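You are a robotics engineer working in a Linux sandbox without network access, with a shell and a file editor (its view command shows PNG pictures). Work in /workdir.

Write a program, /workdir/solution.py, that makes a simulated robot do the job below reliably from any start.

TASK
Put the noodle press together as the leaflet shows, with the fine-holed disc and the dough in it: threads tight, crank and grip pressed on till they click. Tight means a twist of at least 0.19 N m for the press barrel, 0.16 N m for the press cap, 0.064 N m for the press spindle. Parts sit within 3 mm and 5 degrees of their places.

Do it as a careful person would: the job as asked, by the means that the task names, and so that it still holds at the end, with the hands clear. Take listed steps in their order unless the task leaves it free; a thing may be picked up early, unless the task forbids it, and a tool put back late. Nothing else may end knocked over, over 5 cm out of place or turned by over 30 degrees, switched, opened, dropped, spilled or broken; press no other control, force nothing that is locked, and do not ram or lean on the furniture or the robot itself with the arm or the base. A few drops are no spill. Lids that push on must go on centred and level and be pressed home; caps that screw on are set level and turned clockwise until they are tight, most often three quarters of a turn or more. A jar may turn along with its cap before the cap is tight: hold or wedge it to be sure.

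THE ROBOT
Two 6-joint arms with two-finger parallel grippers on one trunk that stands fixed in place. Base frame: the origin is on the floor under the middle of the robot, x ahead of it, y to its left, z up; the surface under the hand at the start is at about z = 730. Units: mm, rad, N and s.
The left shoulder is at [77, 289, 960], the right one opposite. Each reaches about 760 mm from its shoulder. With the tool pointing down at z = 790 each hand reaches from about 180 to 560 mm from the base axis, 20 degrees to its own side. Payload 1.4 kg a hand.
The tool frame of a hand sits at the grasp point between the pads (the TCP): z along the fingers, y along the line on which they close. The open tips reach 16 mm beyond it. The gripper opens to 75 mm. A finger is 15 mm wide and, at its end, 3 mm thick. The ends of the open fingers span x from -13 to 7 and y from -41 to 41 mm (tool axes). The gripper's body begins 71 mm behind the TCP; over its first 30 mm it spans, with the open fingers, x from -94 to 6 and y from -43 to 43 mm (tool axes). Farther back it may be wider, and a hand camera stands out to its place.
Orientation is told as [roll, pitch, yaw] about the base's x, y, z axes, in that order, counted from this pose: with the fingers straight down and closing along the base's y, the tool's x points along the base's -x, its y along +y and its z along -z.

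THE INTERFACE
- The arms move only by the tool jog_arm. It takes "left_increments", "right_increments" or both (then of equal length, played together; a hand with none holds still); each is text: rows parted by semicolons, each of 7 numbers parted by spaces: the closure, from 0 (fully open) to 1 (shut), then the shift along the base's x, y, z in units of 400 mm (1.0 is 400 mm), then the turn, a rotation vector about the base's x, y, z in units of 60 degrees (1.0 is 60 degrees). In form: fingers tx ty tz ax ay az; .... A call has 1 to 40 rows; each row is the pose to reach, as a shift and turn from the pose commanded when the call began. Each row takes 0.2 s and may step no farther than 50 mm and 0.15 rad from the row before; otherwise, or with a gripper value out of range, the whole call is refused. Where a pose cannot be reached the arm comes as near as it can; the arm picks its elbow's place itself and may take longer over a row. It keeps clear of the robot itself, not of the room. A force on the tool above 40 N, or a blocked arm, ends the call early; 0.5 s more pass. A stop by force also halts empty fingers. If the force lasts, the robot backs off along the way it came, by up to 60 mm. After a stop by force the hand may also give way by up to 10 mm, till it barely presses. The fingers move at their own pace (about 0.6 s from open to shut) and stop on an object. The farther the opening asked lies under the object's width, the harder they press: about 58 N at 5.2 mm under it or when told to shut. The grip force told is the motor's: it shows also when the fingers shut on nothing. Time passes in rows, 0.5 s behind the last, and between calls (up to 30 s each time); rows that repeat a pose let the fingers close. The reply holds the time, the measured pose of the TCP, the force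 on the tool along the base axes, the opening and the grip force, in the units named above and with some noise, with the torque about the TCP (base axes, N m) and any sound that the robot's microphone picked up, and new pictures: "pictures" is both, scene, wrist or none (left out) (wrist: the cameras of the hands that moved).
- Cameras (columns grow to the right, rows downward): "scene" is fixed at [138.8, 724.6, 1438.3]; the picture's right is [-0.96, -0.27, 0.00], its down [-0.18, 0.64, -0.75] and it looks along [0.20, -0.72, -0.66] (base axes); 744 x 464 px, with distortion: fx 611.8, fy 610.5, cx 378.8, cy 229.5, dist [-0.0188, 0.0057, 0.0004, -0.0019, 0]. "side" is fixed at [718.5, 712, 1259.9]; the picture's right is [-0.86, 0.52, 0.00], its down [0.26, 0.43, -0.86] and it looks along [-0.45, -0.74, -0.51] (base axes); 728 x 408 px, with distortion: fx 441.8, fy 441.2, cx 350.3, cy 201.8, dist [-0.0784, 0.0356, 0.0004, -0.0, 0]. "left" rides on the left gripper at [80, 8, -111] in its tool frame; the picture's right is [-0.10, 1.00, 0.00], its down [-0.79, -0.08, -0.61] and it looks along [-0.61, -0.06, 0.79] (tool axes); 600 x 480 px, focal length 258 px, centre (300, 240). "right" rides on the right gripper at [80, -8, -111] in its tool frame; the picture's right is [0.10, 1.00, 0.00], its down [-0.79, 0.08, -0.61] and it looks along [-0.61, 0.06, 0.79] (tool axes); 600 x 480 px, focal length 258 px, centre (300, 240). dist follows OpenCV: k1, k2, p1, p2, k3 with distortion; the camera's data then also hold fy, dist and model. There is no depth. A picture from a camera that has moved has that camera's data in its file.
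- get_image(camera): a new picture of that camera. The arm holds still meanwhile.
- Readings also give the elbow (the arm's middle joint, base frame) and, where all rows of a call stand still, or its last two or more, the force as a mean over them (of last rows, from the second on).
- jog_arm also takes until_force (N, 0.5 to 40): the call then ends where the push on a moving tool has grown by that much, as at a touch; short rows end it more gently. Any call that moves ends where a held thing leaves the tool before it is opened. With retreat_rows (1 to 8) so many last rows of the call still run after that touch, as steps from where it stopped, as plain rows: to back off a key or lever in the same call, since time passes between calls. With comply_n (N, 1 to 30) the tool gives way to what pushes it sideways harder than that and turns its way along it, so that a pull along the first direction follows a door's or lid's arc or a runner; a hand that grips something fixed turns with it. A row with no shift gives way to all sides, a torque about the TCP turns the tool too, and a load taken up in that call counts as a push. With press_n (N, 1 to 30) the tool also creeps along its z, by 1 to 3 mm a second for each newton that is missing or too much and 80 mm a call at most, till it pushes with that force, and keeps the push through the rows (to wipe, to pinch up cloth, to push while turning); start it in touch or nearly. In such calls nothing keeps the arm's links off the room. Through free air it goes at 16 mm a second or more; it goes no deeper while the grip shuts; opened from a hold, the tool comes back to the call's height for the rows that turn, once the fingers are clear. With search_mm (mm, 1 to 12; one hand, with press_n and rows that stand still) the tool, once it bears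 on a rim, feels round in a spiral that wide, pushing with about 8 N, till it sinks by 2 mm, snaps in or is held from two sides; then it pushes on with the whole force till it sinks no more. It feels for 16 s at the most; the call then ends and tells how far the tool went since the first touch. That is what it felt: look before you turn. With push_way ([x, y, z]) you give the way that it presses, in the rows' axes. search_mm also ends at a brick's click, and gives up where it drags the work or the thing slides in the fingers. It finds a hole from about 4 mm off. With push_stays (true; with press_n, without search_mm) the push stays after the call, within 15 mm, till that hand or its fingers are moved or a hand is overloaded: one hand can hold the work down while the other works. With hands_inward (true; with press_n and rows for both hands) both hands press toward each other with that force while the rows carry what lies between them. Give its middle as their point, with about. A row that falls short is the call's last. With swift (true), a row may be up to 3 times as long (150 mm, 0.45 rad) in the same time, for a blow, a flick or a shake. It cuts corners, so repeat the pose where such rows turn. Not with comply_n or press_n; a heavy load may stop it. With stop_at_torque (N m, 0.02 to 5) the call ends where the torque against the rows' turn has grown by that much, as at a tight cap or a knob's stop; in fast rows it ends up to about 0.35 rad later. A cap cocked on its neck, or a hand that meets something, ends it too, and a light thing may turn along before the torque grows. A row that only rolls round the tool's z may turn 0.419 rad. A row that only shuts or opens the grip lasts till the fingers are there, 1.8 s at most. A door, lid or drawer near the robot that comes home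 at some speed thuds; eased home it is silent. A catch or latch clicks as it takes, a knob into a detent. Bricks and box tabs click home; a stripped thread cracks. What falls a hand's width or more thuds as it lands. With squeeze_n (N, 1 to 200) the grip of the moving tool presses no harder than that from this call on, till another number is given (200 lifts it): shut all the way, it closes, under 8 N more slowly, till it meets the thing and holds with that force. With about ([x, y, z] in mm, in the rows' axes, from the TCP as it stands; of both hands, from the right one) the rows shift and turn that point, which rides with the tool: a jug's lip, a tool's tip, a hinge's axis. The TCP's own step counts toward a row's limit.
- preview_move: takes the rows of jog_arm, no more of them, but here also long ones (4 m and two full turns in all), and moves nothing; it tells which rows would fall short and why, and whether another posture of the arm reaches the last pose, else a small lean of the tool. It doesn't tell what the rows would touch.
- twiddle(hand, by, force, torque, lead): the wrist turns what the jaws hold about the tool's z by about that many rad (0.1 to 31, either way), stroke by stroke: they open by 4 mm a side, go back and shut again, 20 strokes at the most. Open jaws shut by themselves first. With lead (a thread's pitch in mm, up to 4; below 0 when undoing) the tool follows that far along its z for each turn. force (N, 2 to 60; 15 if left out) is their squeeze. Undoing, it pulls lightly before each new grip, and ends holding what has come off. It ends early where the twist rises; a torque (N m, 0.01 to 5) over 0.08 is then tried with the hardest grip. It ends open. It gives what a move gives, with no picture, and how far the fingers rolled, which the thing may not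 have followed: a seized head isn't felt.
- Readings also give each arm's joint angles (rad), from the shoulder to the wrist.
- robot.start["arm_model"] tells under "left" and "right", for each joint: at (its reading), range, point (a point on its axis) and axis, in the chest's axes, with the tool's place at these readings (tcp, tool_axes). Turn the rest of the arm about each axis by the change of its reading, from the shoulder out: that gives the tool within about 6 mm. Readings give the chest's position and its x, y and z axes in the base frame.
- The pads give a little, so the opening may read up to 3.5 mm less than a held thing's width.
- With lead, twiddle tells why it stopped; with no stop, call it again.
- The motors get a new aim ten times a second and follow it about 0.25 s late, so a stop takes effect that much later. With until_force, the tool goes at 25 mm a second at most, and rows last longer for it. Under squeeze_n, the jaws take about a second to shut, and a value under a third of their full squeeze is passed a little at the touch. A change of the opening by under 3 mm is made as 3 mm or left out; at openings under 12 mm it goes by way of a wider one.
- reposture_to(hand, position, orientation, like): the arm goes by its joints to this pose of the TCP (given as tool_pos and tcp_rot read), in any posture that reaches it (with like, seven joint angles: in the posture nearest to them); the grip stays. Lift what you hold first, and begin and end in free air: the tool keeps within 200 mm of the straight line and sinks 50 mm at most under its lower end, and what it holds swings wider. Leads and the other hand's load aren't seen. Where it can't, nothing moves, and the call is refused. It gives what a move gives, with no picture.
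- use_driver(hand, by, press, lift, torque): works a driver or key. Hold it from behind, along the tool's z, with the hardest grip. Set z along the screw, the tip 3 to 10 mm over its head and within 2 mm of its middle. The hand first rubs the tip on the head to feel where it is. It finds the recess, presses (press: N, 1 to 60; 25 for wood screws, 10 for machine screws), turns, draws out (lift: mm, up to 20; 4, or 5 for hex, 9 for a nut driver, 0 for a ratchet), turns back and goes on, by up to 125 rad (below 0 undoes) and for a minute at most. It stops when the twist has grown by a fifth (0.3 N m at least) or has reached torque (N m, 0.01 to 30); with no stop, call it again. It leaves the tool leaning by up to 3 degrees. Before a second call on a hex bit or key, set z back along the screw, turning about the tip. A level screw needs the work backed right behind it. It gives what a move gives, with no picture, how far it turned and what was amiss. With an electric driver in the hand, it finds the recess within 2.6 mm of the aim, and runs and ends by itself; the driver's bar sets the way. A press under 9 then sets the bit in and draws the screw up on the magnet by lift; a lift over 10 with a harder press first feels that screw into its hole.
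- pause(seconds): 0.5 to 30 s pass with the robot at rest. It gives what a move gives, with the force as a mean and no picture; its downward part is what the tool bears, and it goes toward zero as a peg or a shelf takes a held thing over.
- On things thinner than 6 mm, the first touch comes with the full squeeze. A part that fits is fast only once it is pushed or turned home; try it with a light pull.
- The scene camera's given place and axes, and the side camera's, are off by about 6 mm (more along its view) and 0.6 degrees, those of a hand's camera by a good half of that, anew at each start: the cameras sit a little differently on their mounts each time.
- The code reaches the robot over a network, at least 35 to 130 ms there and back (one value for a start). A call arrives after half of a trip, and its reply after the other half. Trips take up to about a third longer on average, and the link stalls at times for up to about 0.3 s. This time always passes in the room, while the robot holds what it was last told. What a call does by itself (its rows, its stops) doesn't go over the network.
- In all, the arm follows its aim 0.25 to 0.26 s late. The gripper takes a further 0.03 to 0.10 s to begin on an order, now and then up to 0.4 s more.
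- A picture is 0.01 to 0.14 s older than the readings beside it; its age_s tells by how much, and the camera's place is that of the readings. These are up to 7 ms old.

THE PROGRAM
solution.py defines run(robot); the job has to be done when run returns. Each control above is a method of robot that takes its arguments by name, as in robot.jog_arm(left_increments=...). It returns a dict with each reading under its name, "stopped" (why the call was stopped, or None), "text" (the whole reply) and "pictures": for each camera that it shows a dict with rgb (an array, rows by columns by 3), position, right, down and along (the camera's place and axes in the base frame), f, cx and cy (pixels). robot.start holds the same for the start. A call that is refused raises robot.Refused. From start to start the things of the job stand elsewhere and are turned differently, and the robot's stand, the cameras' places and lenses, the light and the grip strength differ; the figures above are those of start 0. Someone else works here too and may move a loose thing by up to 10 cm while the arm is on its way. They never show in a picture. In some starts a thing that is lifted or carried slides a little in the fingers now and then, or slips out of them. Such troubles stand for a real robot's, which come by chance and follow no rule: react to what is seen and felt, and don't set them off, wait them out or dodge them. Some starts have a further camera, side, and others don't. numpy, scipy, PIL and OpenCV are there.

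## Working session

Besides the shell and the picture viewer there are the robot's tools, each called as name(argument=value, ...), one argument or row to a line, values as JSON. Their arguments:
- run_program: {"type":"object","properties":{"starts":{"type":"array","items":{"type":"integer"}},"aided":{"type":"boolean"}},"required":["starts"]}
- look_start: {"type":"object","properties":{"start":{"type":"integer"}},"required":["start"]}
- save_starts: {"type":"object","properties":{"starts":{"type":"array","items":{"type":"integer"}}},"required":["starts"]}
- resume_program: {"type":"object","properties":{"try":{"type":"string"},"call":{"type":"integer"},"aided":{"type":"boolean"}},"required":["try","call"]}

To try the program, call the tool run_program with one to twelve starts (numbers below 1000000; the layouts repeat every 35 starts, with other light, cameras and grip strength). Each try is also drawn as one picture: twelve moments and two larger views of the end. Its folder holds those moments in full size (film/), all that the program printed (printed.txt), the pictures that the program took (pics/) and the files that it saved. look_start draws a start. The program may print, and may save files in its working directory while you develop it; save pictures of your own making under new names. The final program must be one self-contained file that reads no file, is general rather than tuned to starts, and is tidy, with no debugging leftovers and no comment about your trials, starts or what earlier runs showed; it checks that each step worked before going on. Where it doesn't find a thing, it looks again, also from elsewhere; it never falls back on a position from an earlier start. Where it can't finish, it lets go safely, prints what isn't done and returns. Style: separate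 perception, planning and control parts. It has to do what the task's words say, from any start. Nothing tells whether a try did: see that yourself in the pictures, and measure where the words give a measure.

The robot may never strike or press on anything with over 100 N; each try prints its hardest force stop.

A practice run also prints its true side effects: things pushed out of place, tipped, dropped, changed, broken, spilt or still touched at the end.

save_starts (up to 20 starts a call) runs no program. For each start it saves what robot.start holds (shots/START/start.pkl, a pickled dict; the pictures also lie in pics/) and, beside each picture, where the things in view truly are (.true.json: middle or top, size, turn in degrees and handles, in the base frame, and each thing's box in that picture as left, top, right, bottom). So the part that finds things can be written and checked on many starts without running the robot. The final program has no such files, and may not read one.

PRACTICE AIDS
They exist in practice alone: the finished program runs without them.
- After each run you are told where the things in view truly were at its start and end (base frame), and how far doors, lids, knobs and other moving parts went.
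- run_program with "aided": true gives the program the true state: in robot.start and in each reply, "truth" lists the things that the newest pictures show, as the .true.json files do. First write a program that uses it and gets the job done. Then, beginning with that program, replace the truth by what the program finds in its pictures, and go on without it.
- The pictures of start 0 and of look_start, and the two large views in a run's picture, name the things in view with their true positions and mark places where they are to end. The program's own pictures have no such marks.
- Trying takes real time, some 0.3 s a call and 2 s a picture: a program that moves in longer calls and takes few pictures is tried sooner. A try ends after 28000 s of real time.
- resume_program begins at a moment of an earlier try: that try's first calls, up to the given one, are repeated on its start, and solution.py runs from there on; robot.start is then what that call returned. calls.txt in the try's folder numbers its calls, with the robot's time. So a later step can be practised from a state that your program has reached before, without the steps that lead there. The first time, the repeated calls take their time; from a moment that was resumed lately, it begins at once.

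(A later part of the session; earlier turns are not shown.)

run_program(
  starts=[0,1,4,15,19,22],
  aided=true,
)

```text
start 0: the program ran to its end; ended at 1675 s after 983 calls; force stops 0; side effects: none; picture: runs/024_start0/film.png
truly, at the start (base frame, mm): fine-holed disc middle [279.0, 185.0, 753.0], turned -90.0 degrees; dough roll middle [495.0, 226.0, 783.0], turned -161.0 degrees; press piston middle [384.0, 268.0, 754.0], turned 86.0 degrees; press barrel middle [290.0, 0.0, 767.0], turned 54.0 degrees; press cap middle [209.0, -92.0, 757.0], turned 25.0 degrees; press spindle middle [459.0, -360.0, 801.0], turned -90.0 degrees; press crank middle [349.0, -365.0, 764.0], turned -90.0 degrees; wooden crank grip middle [472.0, -31.0, 753.0], turned 129.0 degrees; star disc middle [279.0, 100.0, 753.0], turned -90.0 degrees; blue parts board middle [369.0, -70.0, 753.0], turned -90.0 degrees; press ring middle [409.0, -40.0, 751.0], turned -90.0 degrees; ribbon disc middle [279.0, 270.0, 753.0], turned -90.0 degrees; noodle press leaflet middle [701.0, 155.0, 863.0], turned -88.0 degrees
truly, at the end (base frame, mm): fine-holed disc middle [288.0, -202.0, 747.0], turned -154.0 degrees; dough roll middle [286.0, -202.0, 789.0], turned 146.0 degrees; press piston middle [288.0, -203.0, 842.0], turned 39.0 degrees; press barrel middle [288.0, -202.0, 804.0], turned 170.0 degrees; press cap middle [288.0, -202.0, 864.0], turned -75.0 degrees; press spindle middle [459.0, -360.0, 801.0], turned -92.0 degrees; press crank middle [349.0, -365.0, 764.0], turned -90.0 degrees; wooden crank grip middle [491.0, -79.0, 753.0], turned 117.0 degrees; ribbon disc middle [279.0, 270.0, 753.0], turned -90.0 degrees; press ring middle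 [313.0, -159.0, 751.0], turned -121.0 degrees; star disc middle [279.0, 100.0, 753.0], turned -90.0 degrees; blue parts board middle [369.0, -70.0, 753.0], turned -90.0 degrees
Trouble with the barrel: the barrel is not where it was.
Trouble with the spindle: the spindle does not go in.
Trouble with the spindle: the spindle is nowhere to be seen.
Trouble with the spindle: the spindle is nowhere to be seen.
Trouble with the spindle: the spindle is nowhere to be seen.
Trouble with the spindle: the spindle is nowhere to be seen.
Giving up: the spindle could not be put on. Not done: spindle, crank, grip.

start 1: the program ran to its end; ended at 1584 s after 888 calls; force stops 0; side effects: none; picture: runs/024_start1/film.png
truly, at the start (base frame, mm): fine-holed disc middle [279.0, 235.0, 753.0], turned -90.0 degrees; dough roll middle [197.0, 95.0, 783.0], turned -145.0 degrees; press piston middle [399.0, 243.0, 754.0], turned -41.0 degrees; press barrel middle [515.0, -24.0, 767.0], turned 135.0 degrees; press cap middle [284.0, -328.0, 757.0], turned 1.0 degrees; press spindle middle [459.0, -310.0, 801.0], turned -90.0 degrees; press crank middle [349.0, -315.0, 764.0], turned -90.0 degrees; wooden crank grip middle [302.0, -206.0, 753.0], turned 166.0 degrees; star disc middle [279.0, 150.0, 753.0], turned -90.0 degrees; press ring middle [409.0, 10.0, 751.0], turned -90.0 degrees; blue parts board middle [369.0, -20.0, 753.0], turned -90.0 degrees; ribbon disc middle [279.0, 320.0, 753.0], turned -90.0 degrees; noodle press leaflet middle [707.0, 141.0, 863.0], turned -80.0 degrees
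truly, at the end (base frame, mm): fine-holed disc middle [255.0, -132.0, 747.0], turned -66.0 degrees; dough roll middle [236.0, -127.0, 878.0], turned -128.0 degrees; press piston middle [399.0, 243.0, 754.0], turned -41.0 degrees; press barrel middle [255.0, -132.0, 804.0], turned 99.0 degrees; press cap middle [284.0, -328.0, 757.0], turned 1.0 degrees; press spindle middle [459.0, -310.0, 801.0], turned -90.0 degrees; press crank middle [349.0, -315.0, 764.0], turned -90.0 degrees; wooden crank grip middle [302.0, -206.0, 753.0], turned 166.0 degrees; ribbon disc middle [279.0, 320.0, 753.0], turned -90.0 degrees; star disc middle [279.0, 150.0, 753.0], turned -90.0 degrees; press ring middle [268.0, -84.0, 751.0], turned -105.0 degrees
Trouble with the barrel: no hand can bring the ring to its place.
Trouble with the barrel: the right hand was stopped (out of reach).
Trouble with the dough: the dough does not sit in its place.
Trouble with the dough: the dough is nowhere to be seen.
Trouble with the dough: the dough is nowhere to be seen.
Trouble with the dough: the dough is nowhere to be seen.
Trouble with the dough: the dough is nowhere to be seen.
Giving up: the dough could not be put on. Not done: dough, piston, cap, spindle, crank, grip.

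start 4: the program ran to its end; ended at 606 s after 286 calls; force stops 0; side effects: none; picture: runs/024_start4/film.png
truly, at the start (base frame, mm): fine-holed disc middle [329.0, 185.0, 753.0], turned -90.0 degrees; dough roll middle [419.0, 231.0, 783.0], turned -126.0 degrees; press piston middle [592.0, 169.0, 754.0], turned -70.0 degrees; press barrel middle [264.0, -178.0, 767.0], turned 66.0 degrees; press cap middle [273.0, -16.0, 757.0], turned -48.0 degrees; press spindle middle [509.0, -360.0, 801.0], turned -90.0 degrees; press crank middle [399.0, -365.0, 764.0], turned -90.0 degrees; wooden crank grip middle [354.0, -446.0, 753.0], turned -133.0 degrees; star disc middle [329.0, 100.0, 753.0], turned -90.0 degrees; ribbon disc middle [329.0, 270.0, 753.0], turned -90.0 degrees; blue parts board middle [419.0, -70.0, 753.0], turned -90.0 degrees; press ring middle [459.0, -40.0, 751.0], turned -90.0 degrees
truly, at the end (base frame, mm): fine-holed disc middle [343.0, 208.0, 750.0], turned -93.0 degrees; dough roll middle [419.0, 231.0, 783.0], turned -126.0 degrees; press piston middle [592.0, 169.0, 754.0], turned -70.0 degrees; press barrel middle [288.0, -184.0, 767.0], turned -14.0 degrees; press cap middle [273.0, -16.0, 757.0], turned -48.0 degrees; press spindle middle [509.0, -360.0, 801.0], turned -90.0 degrees; press crank middle [399.0, -365.0, 764.0], turned -90.0 degrees; wooden crank grip middle [354.0, -446.0, 753.0], turned -133.0 degrees; ribbon disc middle [329.0, 270.0, 753.0], turned -90.0 degrees; star disc middle [329.0, 100.0, 753.0], turned -90.0 degrees; blue parts board middle [419.0, -70.0, 753.0], turned -90.0 degrees
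Trouble with the disc: the right hand was stopped (stopped in row 4 (right hand): the held thing left the tool; the commanded pose is now the measured one).
Trouble with the disc: the disc is not where it was.
Trouble with the disc: the disc is not where it was.
Trouble with the disc: the disc is not where it was.
Trouble with the disc: the disc is not where it was.
Giving up: the disc could not be put on. Not done: disc, barrel, dough, piston, cap, spindle, crank, grip.

start 15: the program ran to its end; ended at 1571 s after 840 calls; force stops 0; side effects: none; picture: runs/024_start15/film.png
truly, at the start (base frame, mm): fine-holed disc middle [329.0, 135.0, 753.0], turned -90.0 degrees; dough roll middle [532.0, -13.0, 783.0], turned 140.0 degrees; press piston middle [464.0, 267.0, 754.0], turned -90.0 degrees; press barrel middle [374.0, -500.0, 767.0], turned 136.0 degrees; press cap middle [302.0, -70.0, 757.0], turned 145.0 degrees; press spindle middle [509.0, -410.0, 801.0], turned -90.0 degrees; press crank middle [399.0, -415.0, 764.0], turned -90.0 degrees; wooden crank grip middle [270.0, 10.0, 753.0], turned -51.0 degrees; star disc middle [329.0, 50.0, 753.0], turned -90.0 degrees; blue parts board middle [419.0, -120.0, 753.0], turned -90.0 degrees; press ring middle [459.0, -90.0, 751.0], turned -90.0 degrees; ribbon disc middle [329.0, 220.0, 753.0], turned -90.0 degrees
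truly, at the end (base frame, mm): fine-holed disc middle [299.0, -193.0, 747.0], turned -34.0 degrees; dough roll middle [301.0, -193.0, 789.0], turned 105.0 degrees; press piston middle [464.0, 267.0, 754.0], turned -90.0 degrees; press barrel middle [299.0, -194.0, 804.0], turned -9.0 degrees; press cap middle [302.0, -70.0, 757.0], turned 145.0 degrees; press spindle middle [509.0, -410.0, 801.0], turned -90.0 degrees; press crank middle [397.0, -412.0, 764.0], turned -94.0 degrees; wooden crank grip middle [270.0, 10.0, 753.0], turned -51.0 degrees; ribbon disc middle [329.0, 220.0, 753.0], turned -90.0 degrees; press ring middle [332.0, -156.0, 751.0], turned -130.0 degrees; blue parts board middle [419.0, -120.0, 753.0], turned -90.0 degrees; star disc middle [329.0, 50.0, 753.0], turned -90.0 degrees
Trouble with the barrel: no hand can hold the handle.
Trouble with the barrel: the barrel does not sit in its place.
Trouble with the dough: there is no free way for the right hand.
While putting a part back: the left hand cannot go straight on
Trouble with the dough: the dough is nowhere to be seen.
Trouble with the dough: the dough is nowhere to be seen.
Trouble with the dough: the dough is nowhere to be seen.
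Trouble with the dough: the dough is nowhere to be seen.
Giving up: the dough could not be put on. Not done: dough, piston, cap, spindle, crank, grip.

start 19: the program ran to its end; ended at 1092 s after 585 calls; force stops 0; side effects: none; picture: runs/024_start19/film.png
truly, at the start (base frame, mm): fine-holed disc middle [329.0, 235.0, 753.0], turned -90.0 degrees; dough roll middle [380.0, -69.0, 783.0], turned -10.0 degrees; press piston middle [484.0, 313.0, 754.0], turned -61.0 degrees; press barrel middle [495.0, -220.0, 767.0], turned 74.0 degrees; press cap middle [366.0, 2.0, 757.0], turned -89.0 degrees; press spindle middle [509.0, -310.0, 801.0], turned -90.0 degrees; press crank middle [399.0, -315.0, 764.0], turned -90.0 degrees; wooden crank grip middle [562.0, -389.0, 753.0], turned -106.0 degrees; star disc middle [329.0, 150.0, 753.0], turned -90.0 degrees; ribbon disc middle [329.0, 320.0, 753.0], turned -90.0 degrees; press ring middle [459.0, 10.0, 751.0], turned -90.0 degrees; blue parts board middle [419.0, -20.0, 753.0], turned -90.0 degrees
truly, at the end (base frame, mm): fine-holed disc middle [330.0, 233.0, 753.0], turned -90.0 degrees; dough roll middle [380.0, -69.0, 783.0], turned -10.0 degrees; press piston middle [484.0, 313.0, 754.0], turned -61.0 degrees; press barrel middle [512.0, -237.0, 767.0], turned -45.0 degrees; press cap middle [366.0, 2.0, 757.0], turned -89.0 degrees; press spindle middle [509.0, -310.0, 801.0], turned -90.0 degrees; press crank middle [399.0, -315.0, 764.0], turned -90.0 degrees; wooden crank grip middle [562.0, -389.0, 753.0], turned -107.0 degrees; ribbon disc middle [329.0, 320.0, 753.0], turned -90.0 degrees; star disc middle [329.0, 150.0, 753.0], turned -90.0 degrees; press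 ring middle [281.0, -58.0, 751.0], turned -91.0 degrees
Trouble with the disc: the right hand was stopped (out of reach).
Trouble with the disc: the disc is nowhere to be seen.
Trouble with the disc: the disc is nowhere to be seen.
Trouble with the disc: the disc is nowhere to be seen.
Trouble with the disc: the disc is nowhere to be seen.
Giving up: the disc could not be put on. Not done: disc, barrel, dough, piston, cap, spindle, crank, grip.

start 22: the program ran to its end; ended at 610 s after 317 calls; force stops 0; side effects: none; picture: runs/024_start22/film.png
truly, at the start (base frame, mm): fine-holed disc middle [379.0, 235.0, 753.0], turned -90.0 degrees; dough roll middle [620.0, 172.0, 783.0], turned 95.0 degrees; press piston middle [308.0, 95.0, 754.0], turned 73.0 degrees; press barrel middle [597.0, 87.0, 767.0], turned 128.0 degrees; press cap middle [556.0, -175.0, 757.0], turned -125.0 degrees; press spindle middle [559.0, -310.0, 801.0], turned -90.0 degrees; press crank middle [449.0, -315.0, 764.0], turned -90.0 degrees; wooden crank grip middle [452.0, -198.0, 753.0], turned -33.0 degrees; star disc middle [379.0, 150.0, 753.0], turned -90.0 degrees; blue parts board middle [469.0, -20.0, 753.0], turned -90.0 degrees; press ring middle [509.0, 10.0, 751.0], turned -90.0 degrees; ribbon disc middle [379.0, 320.0, 753.0], turned -90.0 degrees; dish brush middle [-100.0, -698.0, 930.0], turned 180.0 degrees
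truly, at the end (base frame, mm): fine-holed disc middle [324.0, -187.0, 755.0], turned -130.0 degrees; dough roll middle [620.0, 172.0, 783.0], turned 95.0 degrees; press piston middle [308.0, 95.0, 754.0], turned 73.0 degrees; press barrel middle [575.0, 76.0, 767.0], turned -153.0 degrees; press cap middle [556.0, -175.0, 757.0], turned -125.0 degrees; press spindle middle [559.0, -310.0, 801.0], turned -90.0 degrees; press crank middle [449.0, -315.0, 764.0], turned -90.0 degrees; wooden crank grip middle [452.0, -198.0, 753.0], turned -33.0 degrees; ribbon disc middle [379.0, 320.0, 753.0], turned -90.0 degrees; press ring middle [340.0, -143.0, 751.0], turned -110.0 degrees; star disc middle [379.0, 150.0, 753.0], turned -90.0 degrees
Trouble with the disc: the disc does not sit in its place.
Trouble with the disc: the disc does not sit in its place.
Trouble with the disc: the disc does not sit in its place.
Trouble with the disc: the disc does not sit in its place.
Trouble with the disc: the disc does not sit in its place.
Giving up: the disc could not be put on. Not done: disc, barrel, dough, piston, cap, spindle, crank, grip.
```

```bash
cd /workdir && ls && wc -l src/*.py
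```

```text
__pycache__
dev
pics
runs
shots
solution.py
src
start0
    14 src/00_head.py
   197 src/10_geometry.py
   201 src/15_shapes.py
   325 src/20_sight.py
   149 src/25_fit.py
   198 src/30_find.py
    26 src/32_tell.py
    39 src/34_follow.py
   177 src/40_room.py
   219 src/42_grasps.py
    45 src/44_views.py
   167 src/46_steps.py
   149 src/50_hand.py
   151 src/60_mover.py
    78 src/62_scout.py
   204 src/64_fitter.py
    96 src/70_job.py
  2435 total
```

```bash
cd /workdir && cat src/00_head.py src/10_geometry.py src/15_shapes.py
```

```text
"""Puts the noodle press together with a two-armed robot.

Lengths are in mm, angles in rad, forces in N. A pose is a 4x4 matrix in the base frame.
"""
from copy import copy
from dataclasses import dataclass, field
from functools import cached_property

import cv2
import numpy as np
from scipy import ndimage
from scipy.optimize import least_squares
from scipy.spatial import ConvexHull
from scipy.spatial.transform import Rotation
# =============================================================================
# Geometry
# =============================================================================

X, Y, Z = np.eye(3)
FINGERS_DOWN = np.diag([-1.0, 1.0, -1.0])


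def unit(v):
    v = np.asarray(v, float)
    return v / (np.linalg.norm(v, axis=-1, keepdims=True) + 1e-12)


def wrap(angle, period=2 * np.pi):
    return (angle + period / 2) % period - period / 2


def turn(vector):
    """Rotation matrices for rotation vectors (any leading shape)."""
    v = np.asarray(vector, float)
    angle = np.linalg.norm(v, axis=-1)[..., None, None]
    k = np.zeros(v.shape[:-1] + (3, 3))
    k[..., 2, 1], k[..., 0, 2], k[..., 1, 0] = np.moveaxis(unit(v), -1, 0)
    k -= np.swapaxes(k, -1, -2).copy()
    return np.eye(3) + np.sin(angle) * k + (1 - np.cos(angle)) * (k @ k)


def turn_vector(rotation):
    return Rotation.from_matrix(rotation).as_rotvec()


def turn_onto(a, b):
    """The smallest rotation that takes direction a to direction b."""
    a, b = unit(a), unit(b)
    axis = np.cross(a, b)
    if np.linalg.norm(axis) < 1e-9:
        axis = np.cross(a, X if abs(a[0]) < 0.9 else Y)
    return turn(unit(axis) * angle_between(a, b))


def angle_between(a, b):
    return float(np.arccos(np.clip(unit(a) @ unit(b), -1, 1)))


def heading(v):
    return np.arctan2(v[..., 1], v[..., 0])


def level(angle):
    """The horizontal direction with this heading."""
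    return np.stack([np.cos(angle), np.sin(angle), np.zeros_like(angle)], -1)


def pose(position=(0, 0, 0), rotation=np.eye(3)):
    position = np.asarray(position, float)
    out = np.zeros(np.broadcast_shapes(position.shape[:-1], rotation.shape[:-2]) + (4, 4))
    out[..., :3, :3], out[..., :3, 3], out[..., 3, 3] = rotation, position, 1
    return out


def inverse(T):
    back = np.swapaxes(T[..., :3, :3], -1, -2)
    return pose(-np.einsum("...ij,...j->...i", back, T[..., :3, 3]), back)


def place(T, points):
    """Points (n, 3) given in the frame(s) T, in the outer frame."""
    return points @ np.swapaxes(T[..., :3, :3], -1, -2) + T[..., None, :3, 3]


def shifted(T, offset):
    return pose(T[..., :3, 3] + offset, T[..., :3, :3])


def turned(T, vector, about):
    """The pose T turned about a point of the outer frame."""
    rotation = turn(vector)
    return pose(about - rotation @ np.asarray(about, float), rotation) @ T


def nudged(T, step):
    """The pose T after a shift and turn (6 numbers) in its own axes."""
    return T @ pose(step[..., :3], turn(step[..., 3:]))


def blend(A, B, shares):
    """Poses on the straight way from A to B."""
    shares = np.asarray(shares, float)[:, None]
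    spin = turn(shares * turn_vector(B[:3, :3] @ A[:3, :3].T))
    return pose(A[:3, 3] + shares * (B[:3, 3] - A[:3, 3]), spin @ A[:3, :3])


def gap(A, B):
    """Distance and angle between two poses."""
    return (float(np.linalg.norm(A[:3, 3] - B[:3, 3])),
            float(np.linalg.norm(turn_vector(A[:3, :3] @ B[:3, :3].T))))


def unspun(T, like):
    """The pose T, spun about its own z to be as near as it can to another."""
    return pose(T[:3, 3], turn_onto(like[:3, 2], T[:3, 2]) @ like[:3, :3])


def hand_axes(yaw, pitch=0.0):
    """Tool axes with the fingers leaning by pitch toward the heading yaw, jaws level."""
    yaw, pitch = np.broadcast_arrays(np.asarray(yaw, float), np.asarray(pitch, float))
    return turn(yaw[..., None] * Z) @ turn(-pitch[..., None] * Y) @ FINGERS_DOWN


class Chain:
    """Forward and inverse kinematics of one arm, from the robot's description of it."""

    MOVING = [0, 1, 3, 4, 5, 6]
    LINK_KG = np.array([0.0, 1.4, 1.0, 0.45, 0.35, 0.7])

    def __init__(self, start, side):
        model = start["arm_model"][side]
        chest = np.array(start["chest position"])
        self.zero = np.array(model["at"])[self.MOVING]
        self.low, self.high = np.array(model["range"])[self.MOVING].T
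        self.points = np.array(model["point"])[self.MOVING] + chest
        self.axes = unit(np.array(model["axis"])[self.MOVING])
        tool_axes = Rotation.from_matrix(np.array(model["tool_axes"]).T).as_matrix()
        self.tool = pose(np.array(model["tcp"]) + chest, tool_axes)
        self.base = self.points[0]
        along = (self.points[4] - self.points[5]) @ self.axes[5]
        self.wrist = self.points[5] + along * self.axes[5]

    def links(self, q):
        """How each link has moved from the described posture: (..., 6, 4, 4)."""
        spin = turn((np.asarray(q) - self.zero)[..., None] * self.axes)
        out = pose(self.points - np.einsum("...ij,...j->...i", spin, self.points), spin)
        for j in range(1, 6):
            out[..., j, :, :] = out[..., j - 1, :, :] @ out[..., j, :, :]
        return out

    def fk(self, q):
        return self.links(q)[..., 5, :, :] @ self.tool

    def joints(self, q):
        """A point on each joint's axis, the axes, and the tool's pose."""
        links = self.links(q)
        spin = links[..., :3, :3]
        return (np.einsum("...ij,...j->...i", spin, self.points) + links[..., :3, 3],
                np.einsum("...ij,...j->...i", spin, self.axes), links[..., 5, :, :] @ self.tool)

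    def torques(self, q, force, point):
        """The joints' torques (N m) from a force that acts at a point."""
        points, axes, _ = self.joints(q)
        return 1e-3 * np.cross(axes, point - points) @ force

    def gravity(self, q):
        """The joints' torques (N m) from the arm's own weight."""
        points, axes, tool = self.joints(q)
        ends = np.concatenate([points[..., 1:, :], (points[..., 5, :] + 60 * tool[..., :3, 2])[..., None, :]], -2)
        weights = 9.81 * self.LINK_KG
        moment = np.cumsum((weights[:, None] * (points + ends) / 2)[..., ::-1, :], -2)[..., ::-1, :]
        carried = np.cumsum(weights[::-1])[::-1]
        return 1e-3 * np.sum(axes * np.cross(moment - carried[..., None] * points, -Z), -1)

    def ik(self, T):
        """Joint angles for tool poses, elbow up; NaN where the arm is too short."""
        def about(axis, a, b):
            return np.arctan2(np.cross(a, b) @ axis, np.sum(a * b, -1) - (a @ axis) * (b @ axis))

        def rotated(axis, angle, v):
            return np.einsum("...ij,...j->...i", turn(angle[..., None] * axis), v)

        def in_range(j, angle):
            middle = (self.low[j] + self.high[j]) / 2 - self.zero[j]
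            return middle + wrap(angle - middle)

        a, p = self.axes, self.points
        n = a[1]
        motion = T @ inverse(self.tool)
        wrist = place(motion, self.wrist[None])[..., 0, :]
        t1 = in_range(0, about(a[0], self.wrist - p[0], wrist - p[0]))
        wrist = p[0] + rotated(a[0], -t1, wrist - p[0])
        rest = turn(-t1[..., None] * a[0]) @ motion[..., :3, :3]
        roll_axis = rest @ a[5]
        peak = np.arctan2(n @ np.cross(a[4], a[5]), n @ a[5])
        t5 = peak - np.sign(peak) * np.arccos(np.clip(roll_axis @ n, -1, 1))
        pitch = about(n, rotated(a[4], t5, a[5]), roll_axis)
        roll = turn(-t5[..., None] * a[4]) @ turn(-pitch[..., None] * n) @ rest
        t6 = in_range(5, about(a[5], a[4], roll @ a[4]))
        reach = wrist - rotated(n, pitch, self.wrist - p[3]) - p[1]
        upper, fore = p[2] - p[1], p[3] - p[2]
        bend = about(n, upper, fore)
        lu, lf = np.linalg.norm(upper), np.linalg.norm(fore)
        with np.errstate(invalid="ignore"):
            t3 = np.arccos((np.sum(reach ** 2, -1) - lu ** 2 - lf ** 2) / (2 * lu * lf)) - bend
        t2 = about(n, upper + rotated(n, t3, fore), reach)
        return self.zero + np.stack([t1, t2, t3, in_range(3, pitch - t2 - t3), t5, t6], -1)

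    def room(self, q):
        """The least distance (rad) of any joint to its end; -1 where there is no posture."""
        return np.nan_to_num(np.minimum(q - self.low, self.high - q).min(-1), nan=-1.0)
# =============================================================================
# Shapes of the parts and of the hand
# =============================================================================

class Lathe:
    """A body of revolution about z, from its section: (radius, z) corners, anticlockwise."""

    GRID, RIM = 0.25, 12.0

    def __init__(self, section, at=np.eye(4)):
        self.section, self.at = np.array(section, float), at
        a, b = self.section, np.roll(self.section, -1, 0)
        self.origin = np.array([0.0, a[:, 1].min() - self.RIM])
        self.span = a.max(0) + self.RIM - self.origin
        r, z = np.meshgrid(*[np.arange(0, s + self.GRID, self.GRID) for s in self.span], indexing="ij")
        cells = np.stack([np.maximum(r, 1e-3), z], -1) + self.origin
        nearest, inside = np.full(r.shape, np.inf), np.zeros(r.shape, bool)
        for p, q in zip(a, b):
            if p[0] == 0 and q[0] == 0:
                continue
            share = np.clip((cells - p) @ (q - p) / ((q - p) @ (q - p)), 0, 1)
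            nearest = np.minimum(nearest, np.linalg.norm(cells - p - share[..., None] * (q - p), axis=-1))
            if p[1] != q[1]:
                crossing = p[0] + (cells[..., 1] - p[1]) * (q[0] - p[0]) / (q[1] - p[1])
                inside ^= ((p[1] > cells[..., 1]) != (q[1] > cells[..., 1])) & (cells[..., 0] < crossing)
        self.table = np.where(inside, -nearest, nearest).astype(np.float32)

    def distance(self, points):
        cell = np.stack([np.hypot(points[..., 0], points[..., 1]), points[..., 2]], -1) - self.origin
        near = np.clip(cell, 0, self.span)
        i, j = np.moveaxis(np.rint(near / self.GRID - 1e-3).astype(int), -1, 0)
        return self.table[i, j] + np.linalg.norm(cell - near, axis=-1)

    def edges(self, eye, step):
        """Points and tangents on the creases and on the outline seen from eye."""
        points, tangents = [], []
        for before, corner, after in zip(np.roll(self.section, 1, 0), self.section, np.roll(self.section, -1, 0)):
            if corner[0] > 0:
                angles = np.linspace(0, 2 * np.pi, max(12, int(2 * np.pi * corner[0] / step)), endpoint=False)
                points.append(corner[0] * level(angles) + corner[1] * Z)
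                tangents.append(level(angles + np.pi / 2))
            dr, dz = after - corner
            if dz <= 0:
                continue
            cosine = (corner[0] + dr / dz * (eye[2] - corner[1])) / (np.hypot(eye[0], eye[1]) + 1e-9)
            if abs(cosine) < 1:
                count = max(1, int(np.hypot(dr, dz) / step))
                shares = ((np.arange(count) + 0.5) / count)[:, None]
                for sign in (-1, 1):
                    out = level(heading(eye) + sign * np.arccos(cosine))
                    points.append((corner[0] + shares * dr) * out + (corner[1] + shares * dz) * Z)
                    tangents.append(np.tile(unit(dr * out + dz * Z), (count, 1)))
        return np.vstack(points), np.vstack(tangents)

    def corners(self):
        """Rings of points round the corners of the section, and between those that lie far apart."""
        ring = level(np.linspace(0, 2 * np.pi, 12, endpoint=False))
        section = np.vstack([np.linspace(a, b, 1 + int(abs(b[1] - a[1]) / 25), endpoint=False)
                             for a, b in zip(self.section, np.roll(self.section, -1, 0))])
        return np.vstack([r * ring + z * Z for r, z in section if r > 0])


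class Block:
    """A box between two corners."""

    def __init__(self, low, high, at=np.eye(4)):
        self.low, self.high, self.at = np.array(low, float), np.array(high, float), at

    def distance(self, points):
        over = np.maximum(self.low - points, points - self.high)
        return np.linalg.norm(np.maximum(over, 0), axis=-1) + np.minimum(over.max(-1), 0)

    def corners(self):
        return np.array([np.where(pick, self.high, self.low) for pick in np.ndindex(2, 2, 2)])

    def edges(self, eye, step):
        points, tangents = [], []
        for axis, way in enumerate(np.eye(3)):
            length = self.high[axis] - self.low[axis]
            count = max(2, int(length / step))
            for corner in self.corners():
                if corner[axis] == self.low[axis]:
                    points.append(corner + np.outer((np.arange(count) + 0.5) / count * length, way))
                    tangents.append(np.tile(way, (count, 1)))
        return np.vstack(points), np.vstack(tangents)


class Shape:
    """A thing's form: the union of some solids, less some holes."""

    def __init__(self, *solids, holes=()):
        self.solids, self.holes = solids, holes
        self.corners = np.vstack([place(solid.at, solid.corners()) for solid in solids])
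        self.middle = (self.corners.min(0) + self.corners.max(0)) / 2
        self.radius = np.linalg.norm(self.corners - self.middle, axis=1).max()

    def joined(self, other, where):
        """This shape together with another one, whose pose is given in this one's frame."""
        solids = [copy(solid) for solid in other.solids]
        for solid in solids:
            solid.at = where @ solid.at
        return Shape(*self.solids, *solids, holes=self.holes)

    def squashed(self, way, share):
        """This shape, pressed to a share of its width along a direction."""
        solids = [copy(solid) for solid in self.solids]
        for solid in solids:
            solid.at = pose(rotation=np.eye(3) + (share - 1) * np.outer(way, way)) @ solid.at
        return Shape(*solids)

    def distance(self, points):
        """Signed distance of points in the shape's own frame."""
        def to(solid):
            return solid.distance((points - solid.at[:3, 3]) @ np.linalg.inv(solid.at[:3, :3]).T)

        out = np.min([to(solid) for solid in self.solids], 0)
        for hole in self.holes:
            out = np.maximum(out, -to(hole))
        return out

    @cached_property
    def probes(self):
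        """Points spread through the shape, and points in a shell round it."""
        stride = max(2.5, self.radius / 12)
        cells = np.stack(np.meshgrid(*[np.arange(a - 12, b + 12, stride) for a, b in zip(self.corners.min(0), self.corners.max(0))]), -1).reshape(-1, 3)
        cells += np.random.default_rng(0).uniform(0, stride, cells.shape)
        distance, planes = self.distance(cells), ConvexHull(self.corners).equations
        inner, shell = cells[distance < 0], cells[(distance > 3) & (distance < 9) & ((cells @ planes[:, :3].T + planes[:, 3]).max(1) > 3)]
        return inner[::len(inner) // 200 + 1], shell[::len(shell) // 200 + 1]

    def blocks(self, starts, ways, lengths):
        """Which of the rays pass through the shape within their lengths."""
        hit = np.zeros(len(starts), bool)
        middle = np.sum((self.middle - starts) * ways, 1)
        along = np.maximum(0, middle - self.radius)
        last = np.minimum(lengths, middle + self.radius)
        live = np.flatnonzero(along < last)
        while len(live):
            room = self.distance(starts[live] + along[live, None] * ways[live])
            hit[live[room < -0.2]] = True
            along[live] += np.maximum(room, 0.8)
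            live = live[(room >= -0.2) & (along[live] < last[live])]
        return hit

    def edges(self, eye, step):
        """Edges in sight from eye: points, their normals across the view, and whether on the outline.

        On the outline the normal points away from the shape.
        """
        points, tangents = [], []
        for solid in self.solids + tuple(self.holes):
            p, t = solid.edges(place(np.linalg.inv(solid.at), eye[None])[0], step)
            points.append(place(solid.at, p))
            tangents.append(t @ solid.at[:3, :3].T)
        points, tangents = np.vstack(points), np.vstack(tangents)
        ways = unit(eye - points)
        seen = np.abs(self.distance(points)) < 0.4
        seen &= ~self.blocks(points + 0.5 * ways, ways, np.inf)
        points, ways = points[seen], ways[seen]
        normals = unit(np.cross(tangents[seen], ways))
        eyes = np.tile(eye, (len(points), 1))
        covered = [self.blocks(eyes, unit(points + sign * 0.7 * normals - eye), np.inf) for sign in (1, -1)]
        normals[covered[0] & ~covered[1]] *= -1
        return points, normals, covered[0] != covered[1]


@dataclass
class Thing:
    shape: Shape
    pose: np.ndarray

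    @property
    def middle(self):
        return place(self.pose, self.shape.middle[None])[0]


BOARD_TOP, TABLE_TOP = 742.0, 730.0
BOARD_HALF = np.array([180.0, 430.0])
ALONG_X = pose(rotation=turn(np.pi / 2 * Y))

# Each part's frame has its origin in the middle of its underside and z up, as the leaflet draws it.
SHAPES = {
    "ring": Shape(Lathe([(19, 0), (29.3, 0), (30.5, 1.3), (30.5, 19), (26.8, 19), (25.3, 16.5), (25.3, 5.5), (19, 5.5)]),
                  Block([29, -5.5, 5], [46, 5.5, 14]),
                  Lathe([(0, 46), (7.5, 46), (9.5, 60), (9.5, 121), (7, 131), (0, 131)], pose([0, 0, 9.5]) @ ALONG_X)),
    "disc": Shape(Lathe([(0, 0), (24.5, 0), (24.5, 2.3), (0, 2.3)])),
    "barrel": Shape(Lathe([(22, 0), (25, 0), (25, 110), (23.7, 110), (22, 107)])),
    "dough": Shape(Lathe([(0, 0), (18.3, 0), (20.5, 2.5), (20.5, 79.5), (18.3, 82), (0, 82)])),
    "piston": Shape(Lathe([(0, 0), (20, 0), (21.3, 1.5), (21.3, 11.5), (8, 11.5), (8, 24), (0, 24)])),
    "cap": Shape(Lathe([(25.5, 0), (28.6, 0), (28.6, 12), (27, 15), (11.8, 15), (11.8, 30), (7.2, 30), (5.6, 27), (5.6, 11), (25.5, 11)])),
    "spindle": Shape(Lathe([(0, 0), (5, 0), (5, 97), (10.6, 97), (10.6, 109), (0, 109)]),
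                     Block([-4.5, -4.5, 109], [4.5, 4.5, 119])),
    "post": Shape(Lathe([(0, 0), (12.5, 0), (12.5, 10), (0, 10)])),
    "bar": Shape(Block([-13, -3.5, 0], [55, 3.5, 8])),
    "block": Shape(Block([-16, -16, 0], [16, 16, 35])),
    "crank": Shape(Block([-9.5, -9.5, 0], [9.5, 9.5, 10.5]), Block([9, -5.8, 0], [59.5, 5.8, 6]),
                   Lathe([(0, 6), (4, 6), (4, 25), (2.7, 28), (0, 28)], pose([53, 0, 0])),
                   holes=[Block([-4.9, -4.9, -0.01], [4.9, 4.9, 10.51])]),
    "grip": Shape(Lathe([(4.5, 0), (8, 0), (10.3, 3), (10.3, 21.5), (11.2, 29), (6.8, 35), (0, 35), (0, 23), (4.5, 23)])),
}
SHAPES["press"] = SHAPES["ring"].joined(SHAPES["barrel"], pose(7.3 * Z))
```

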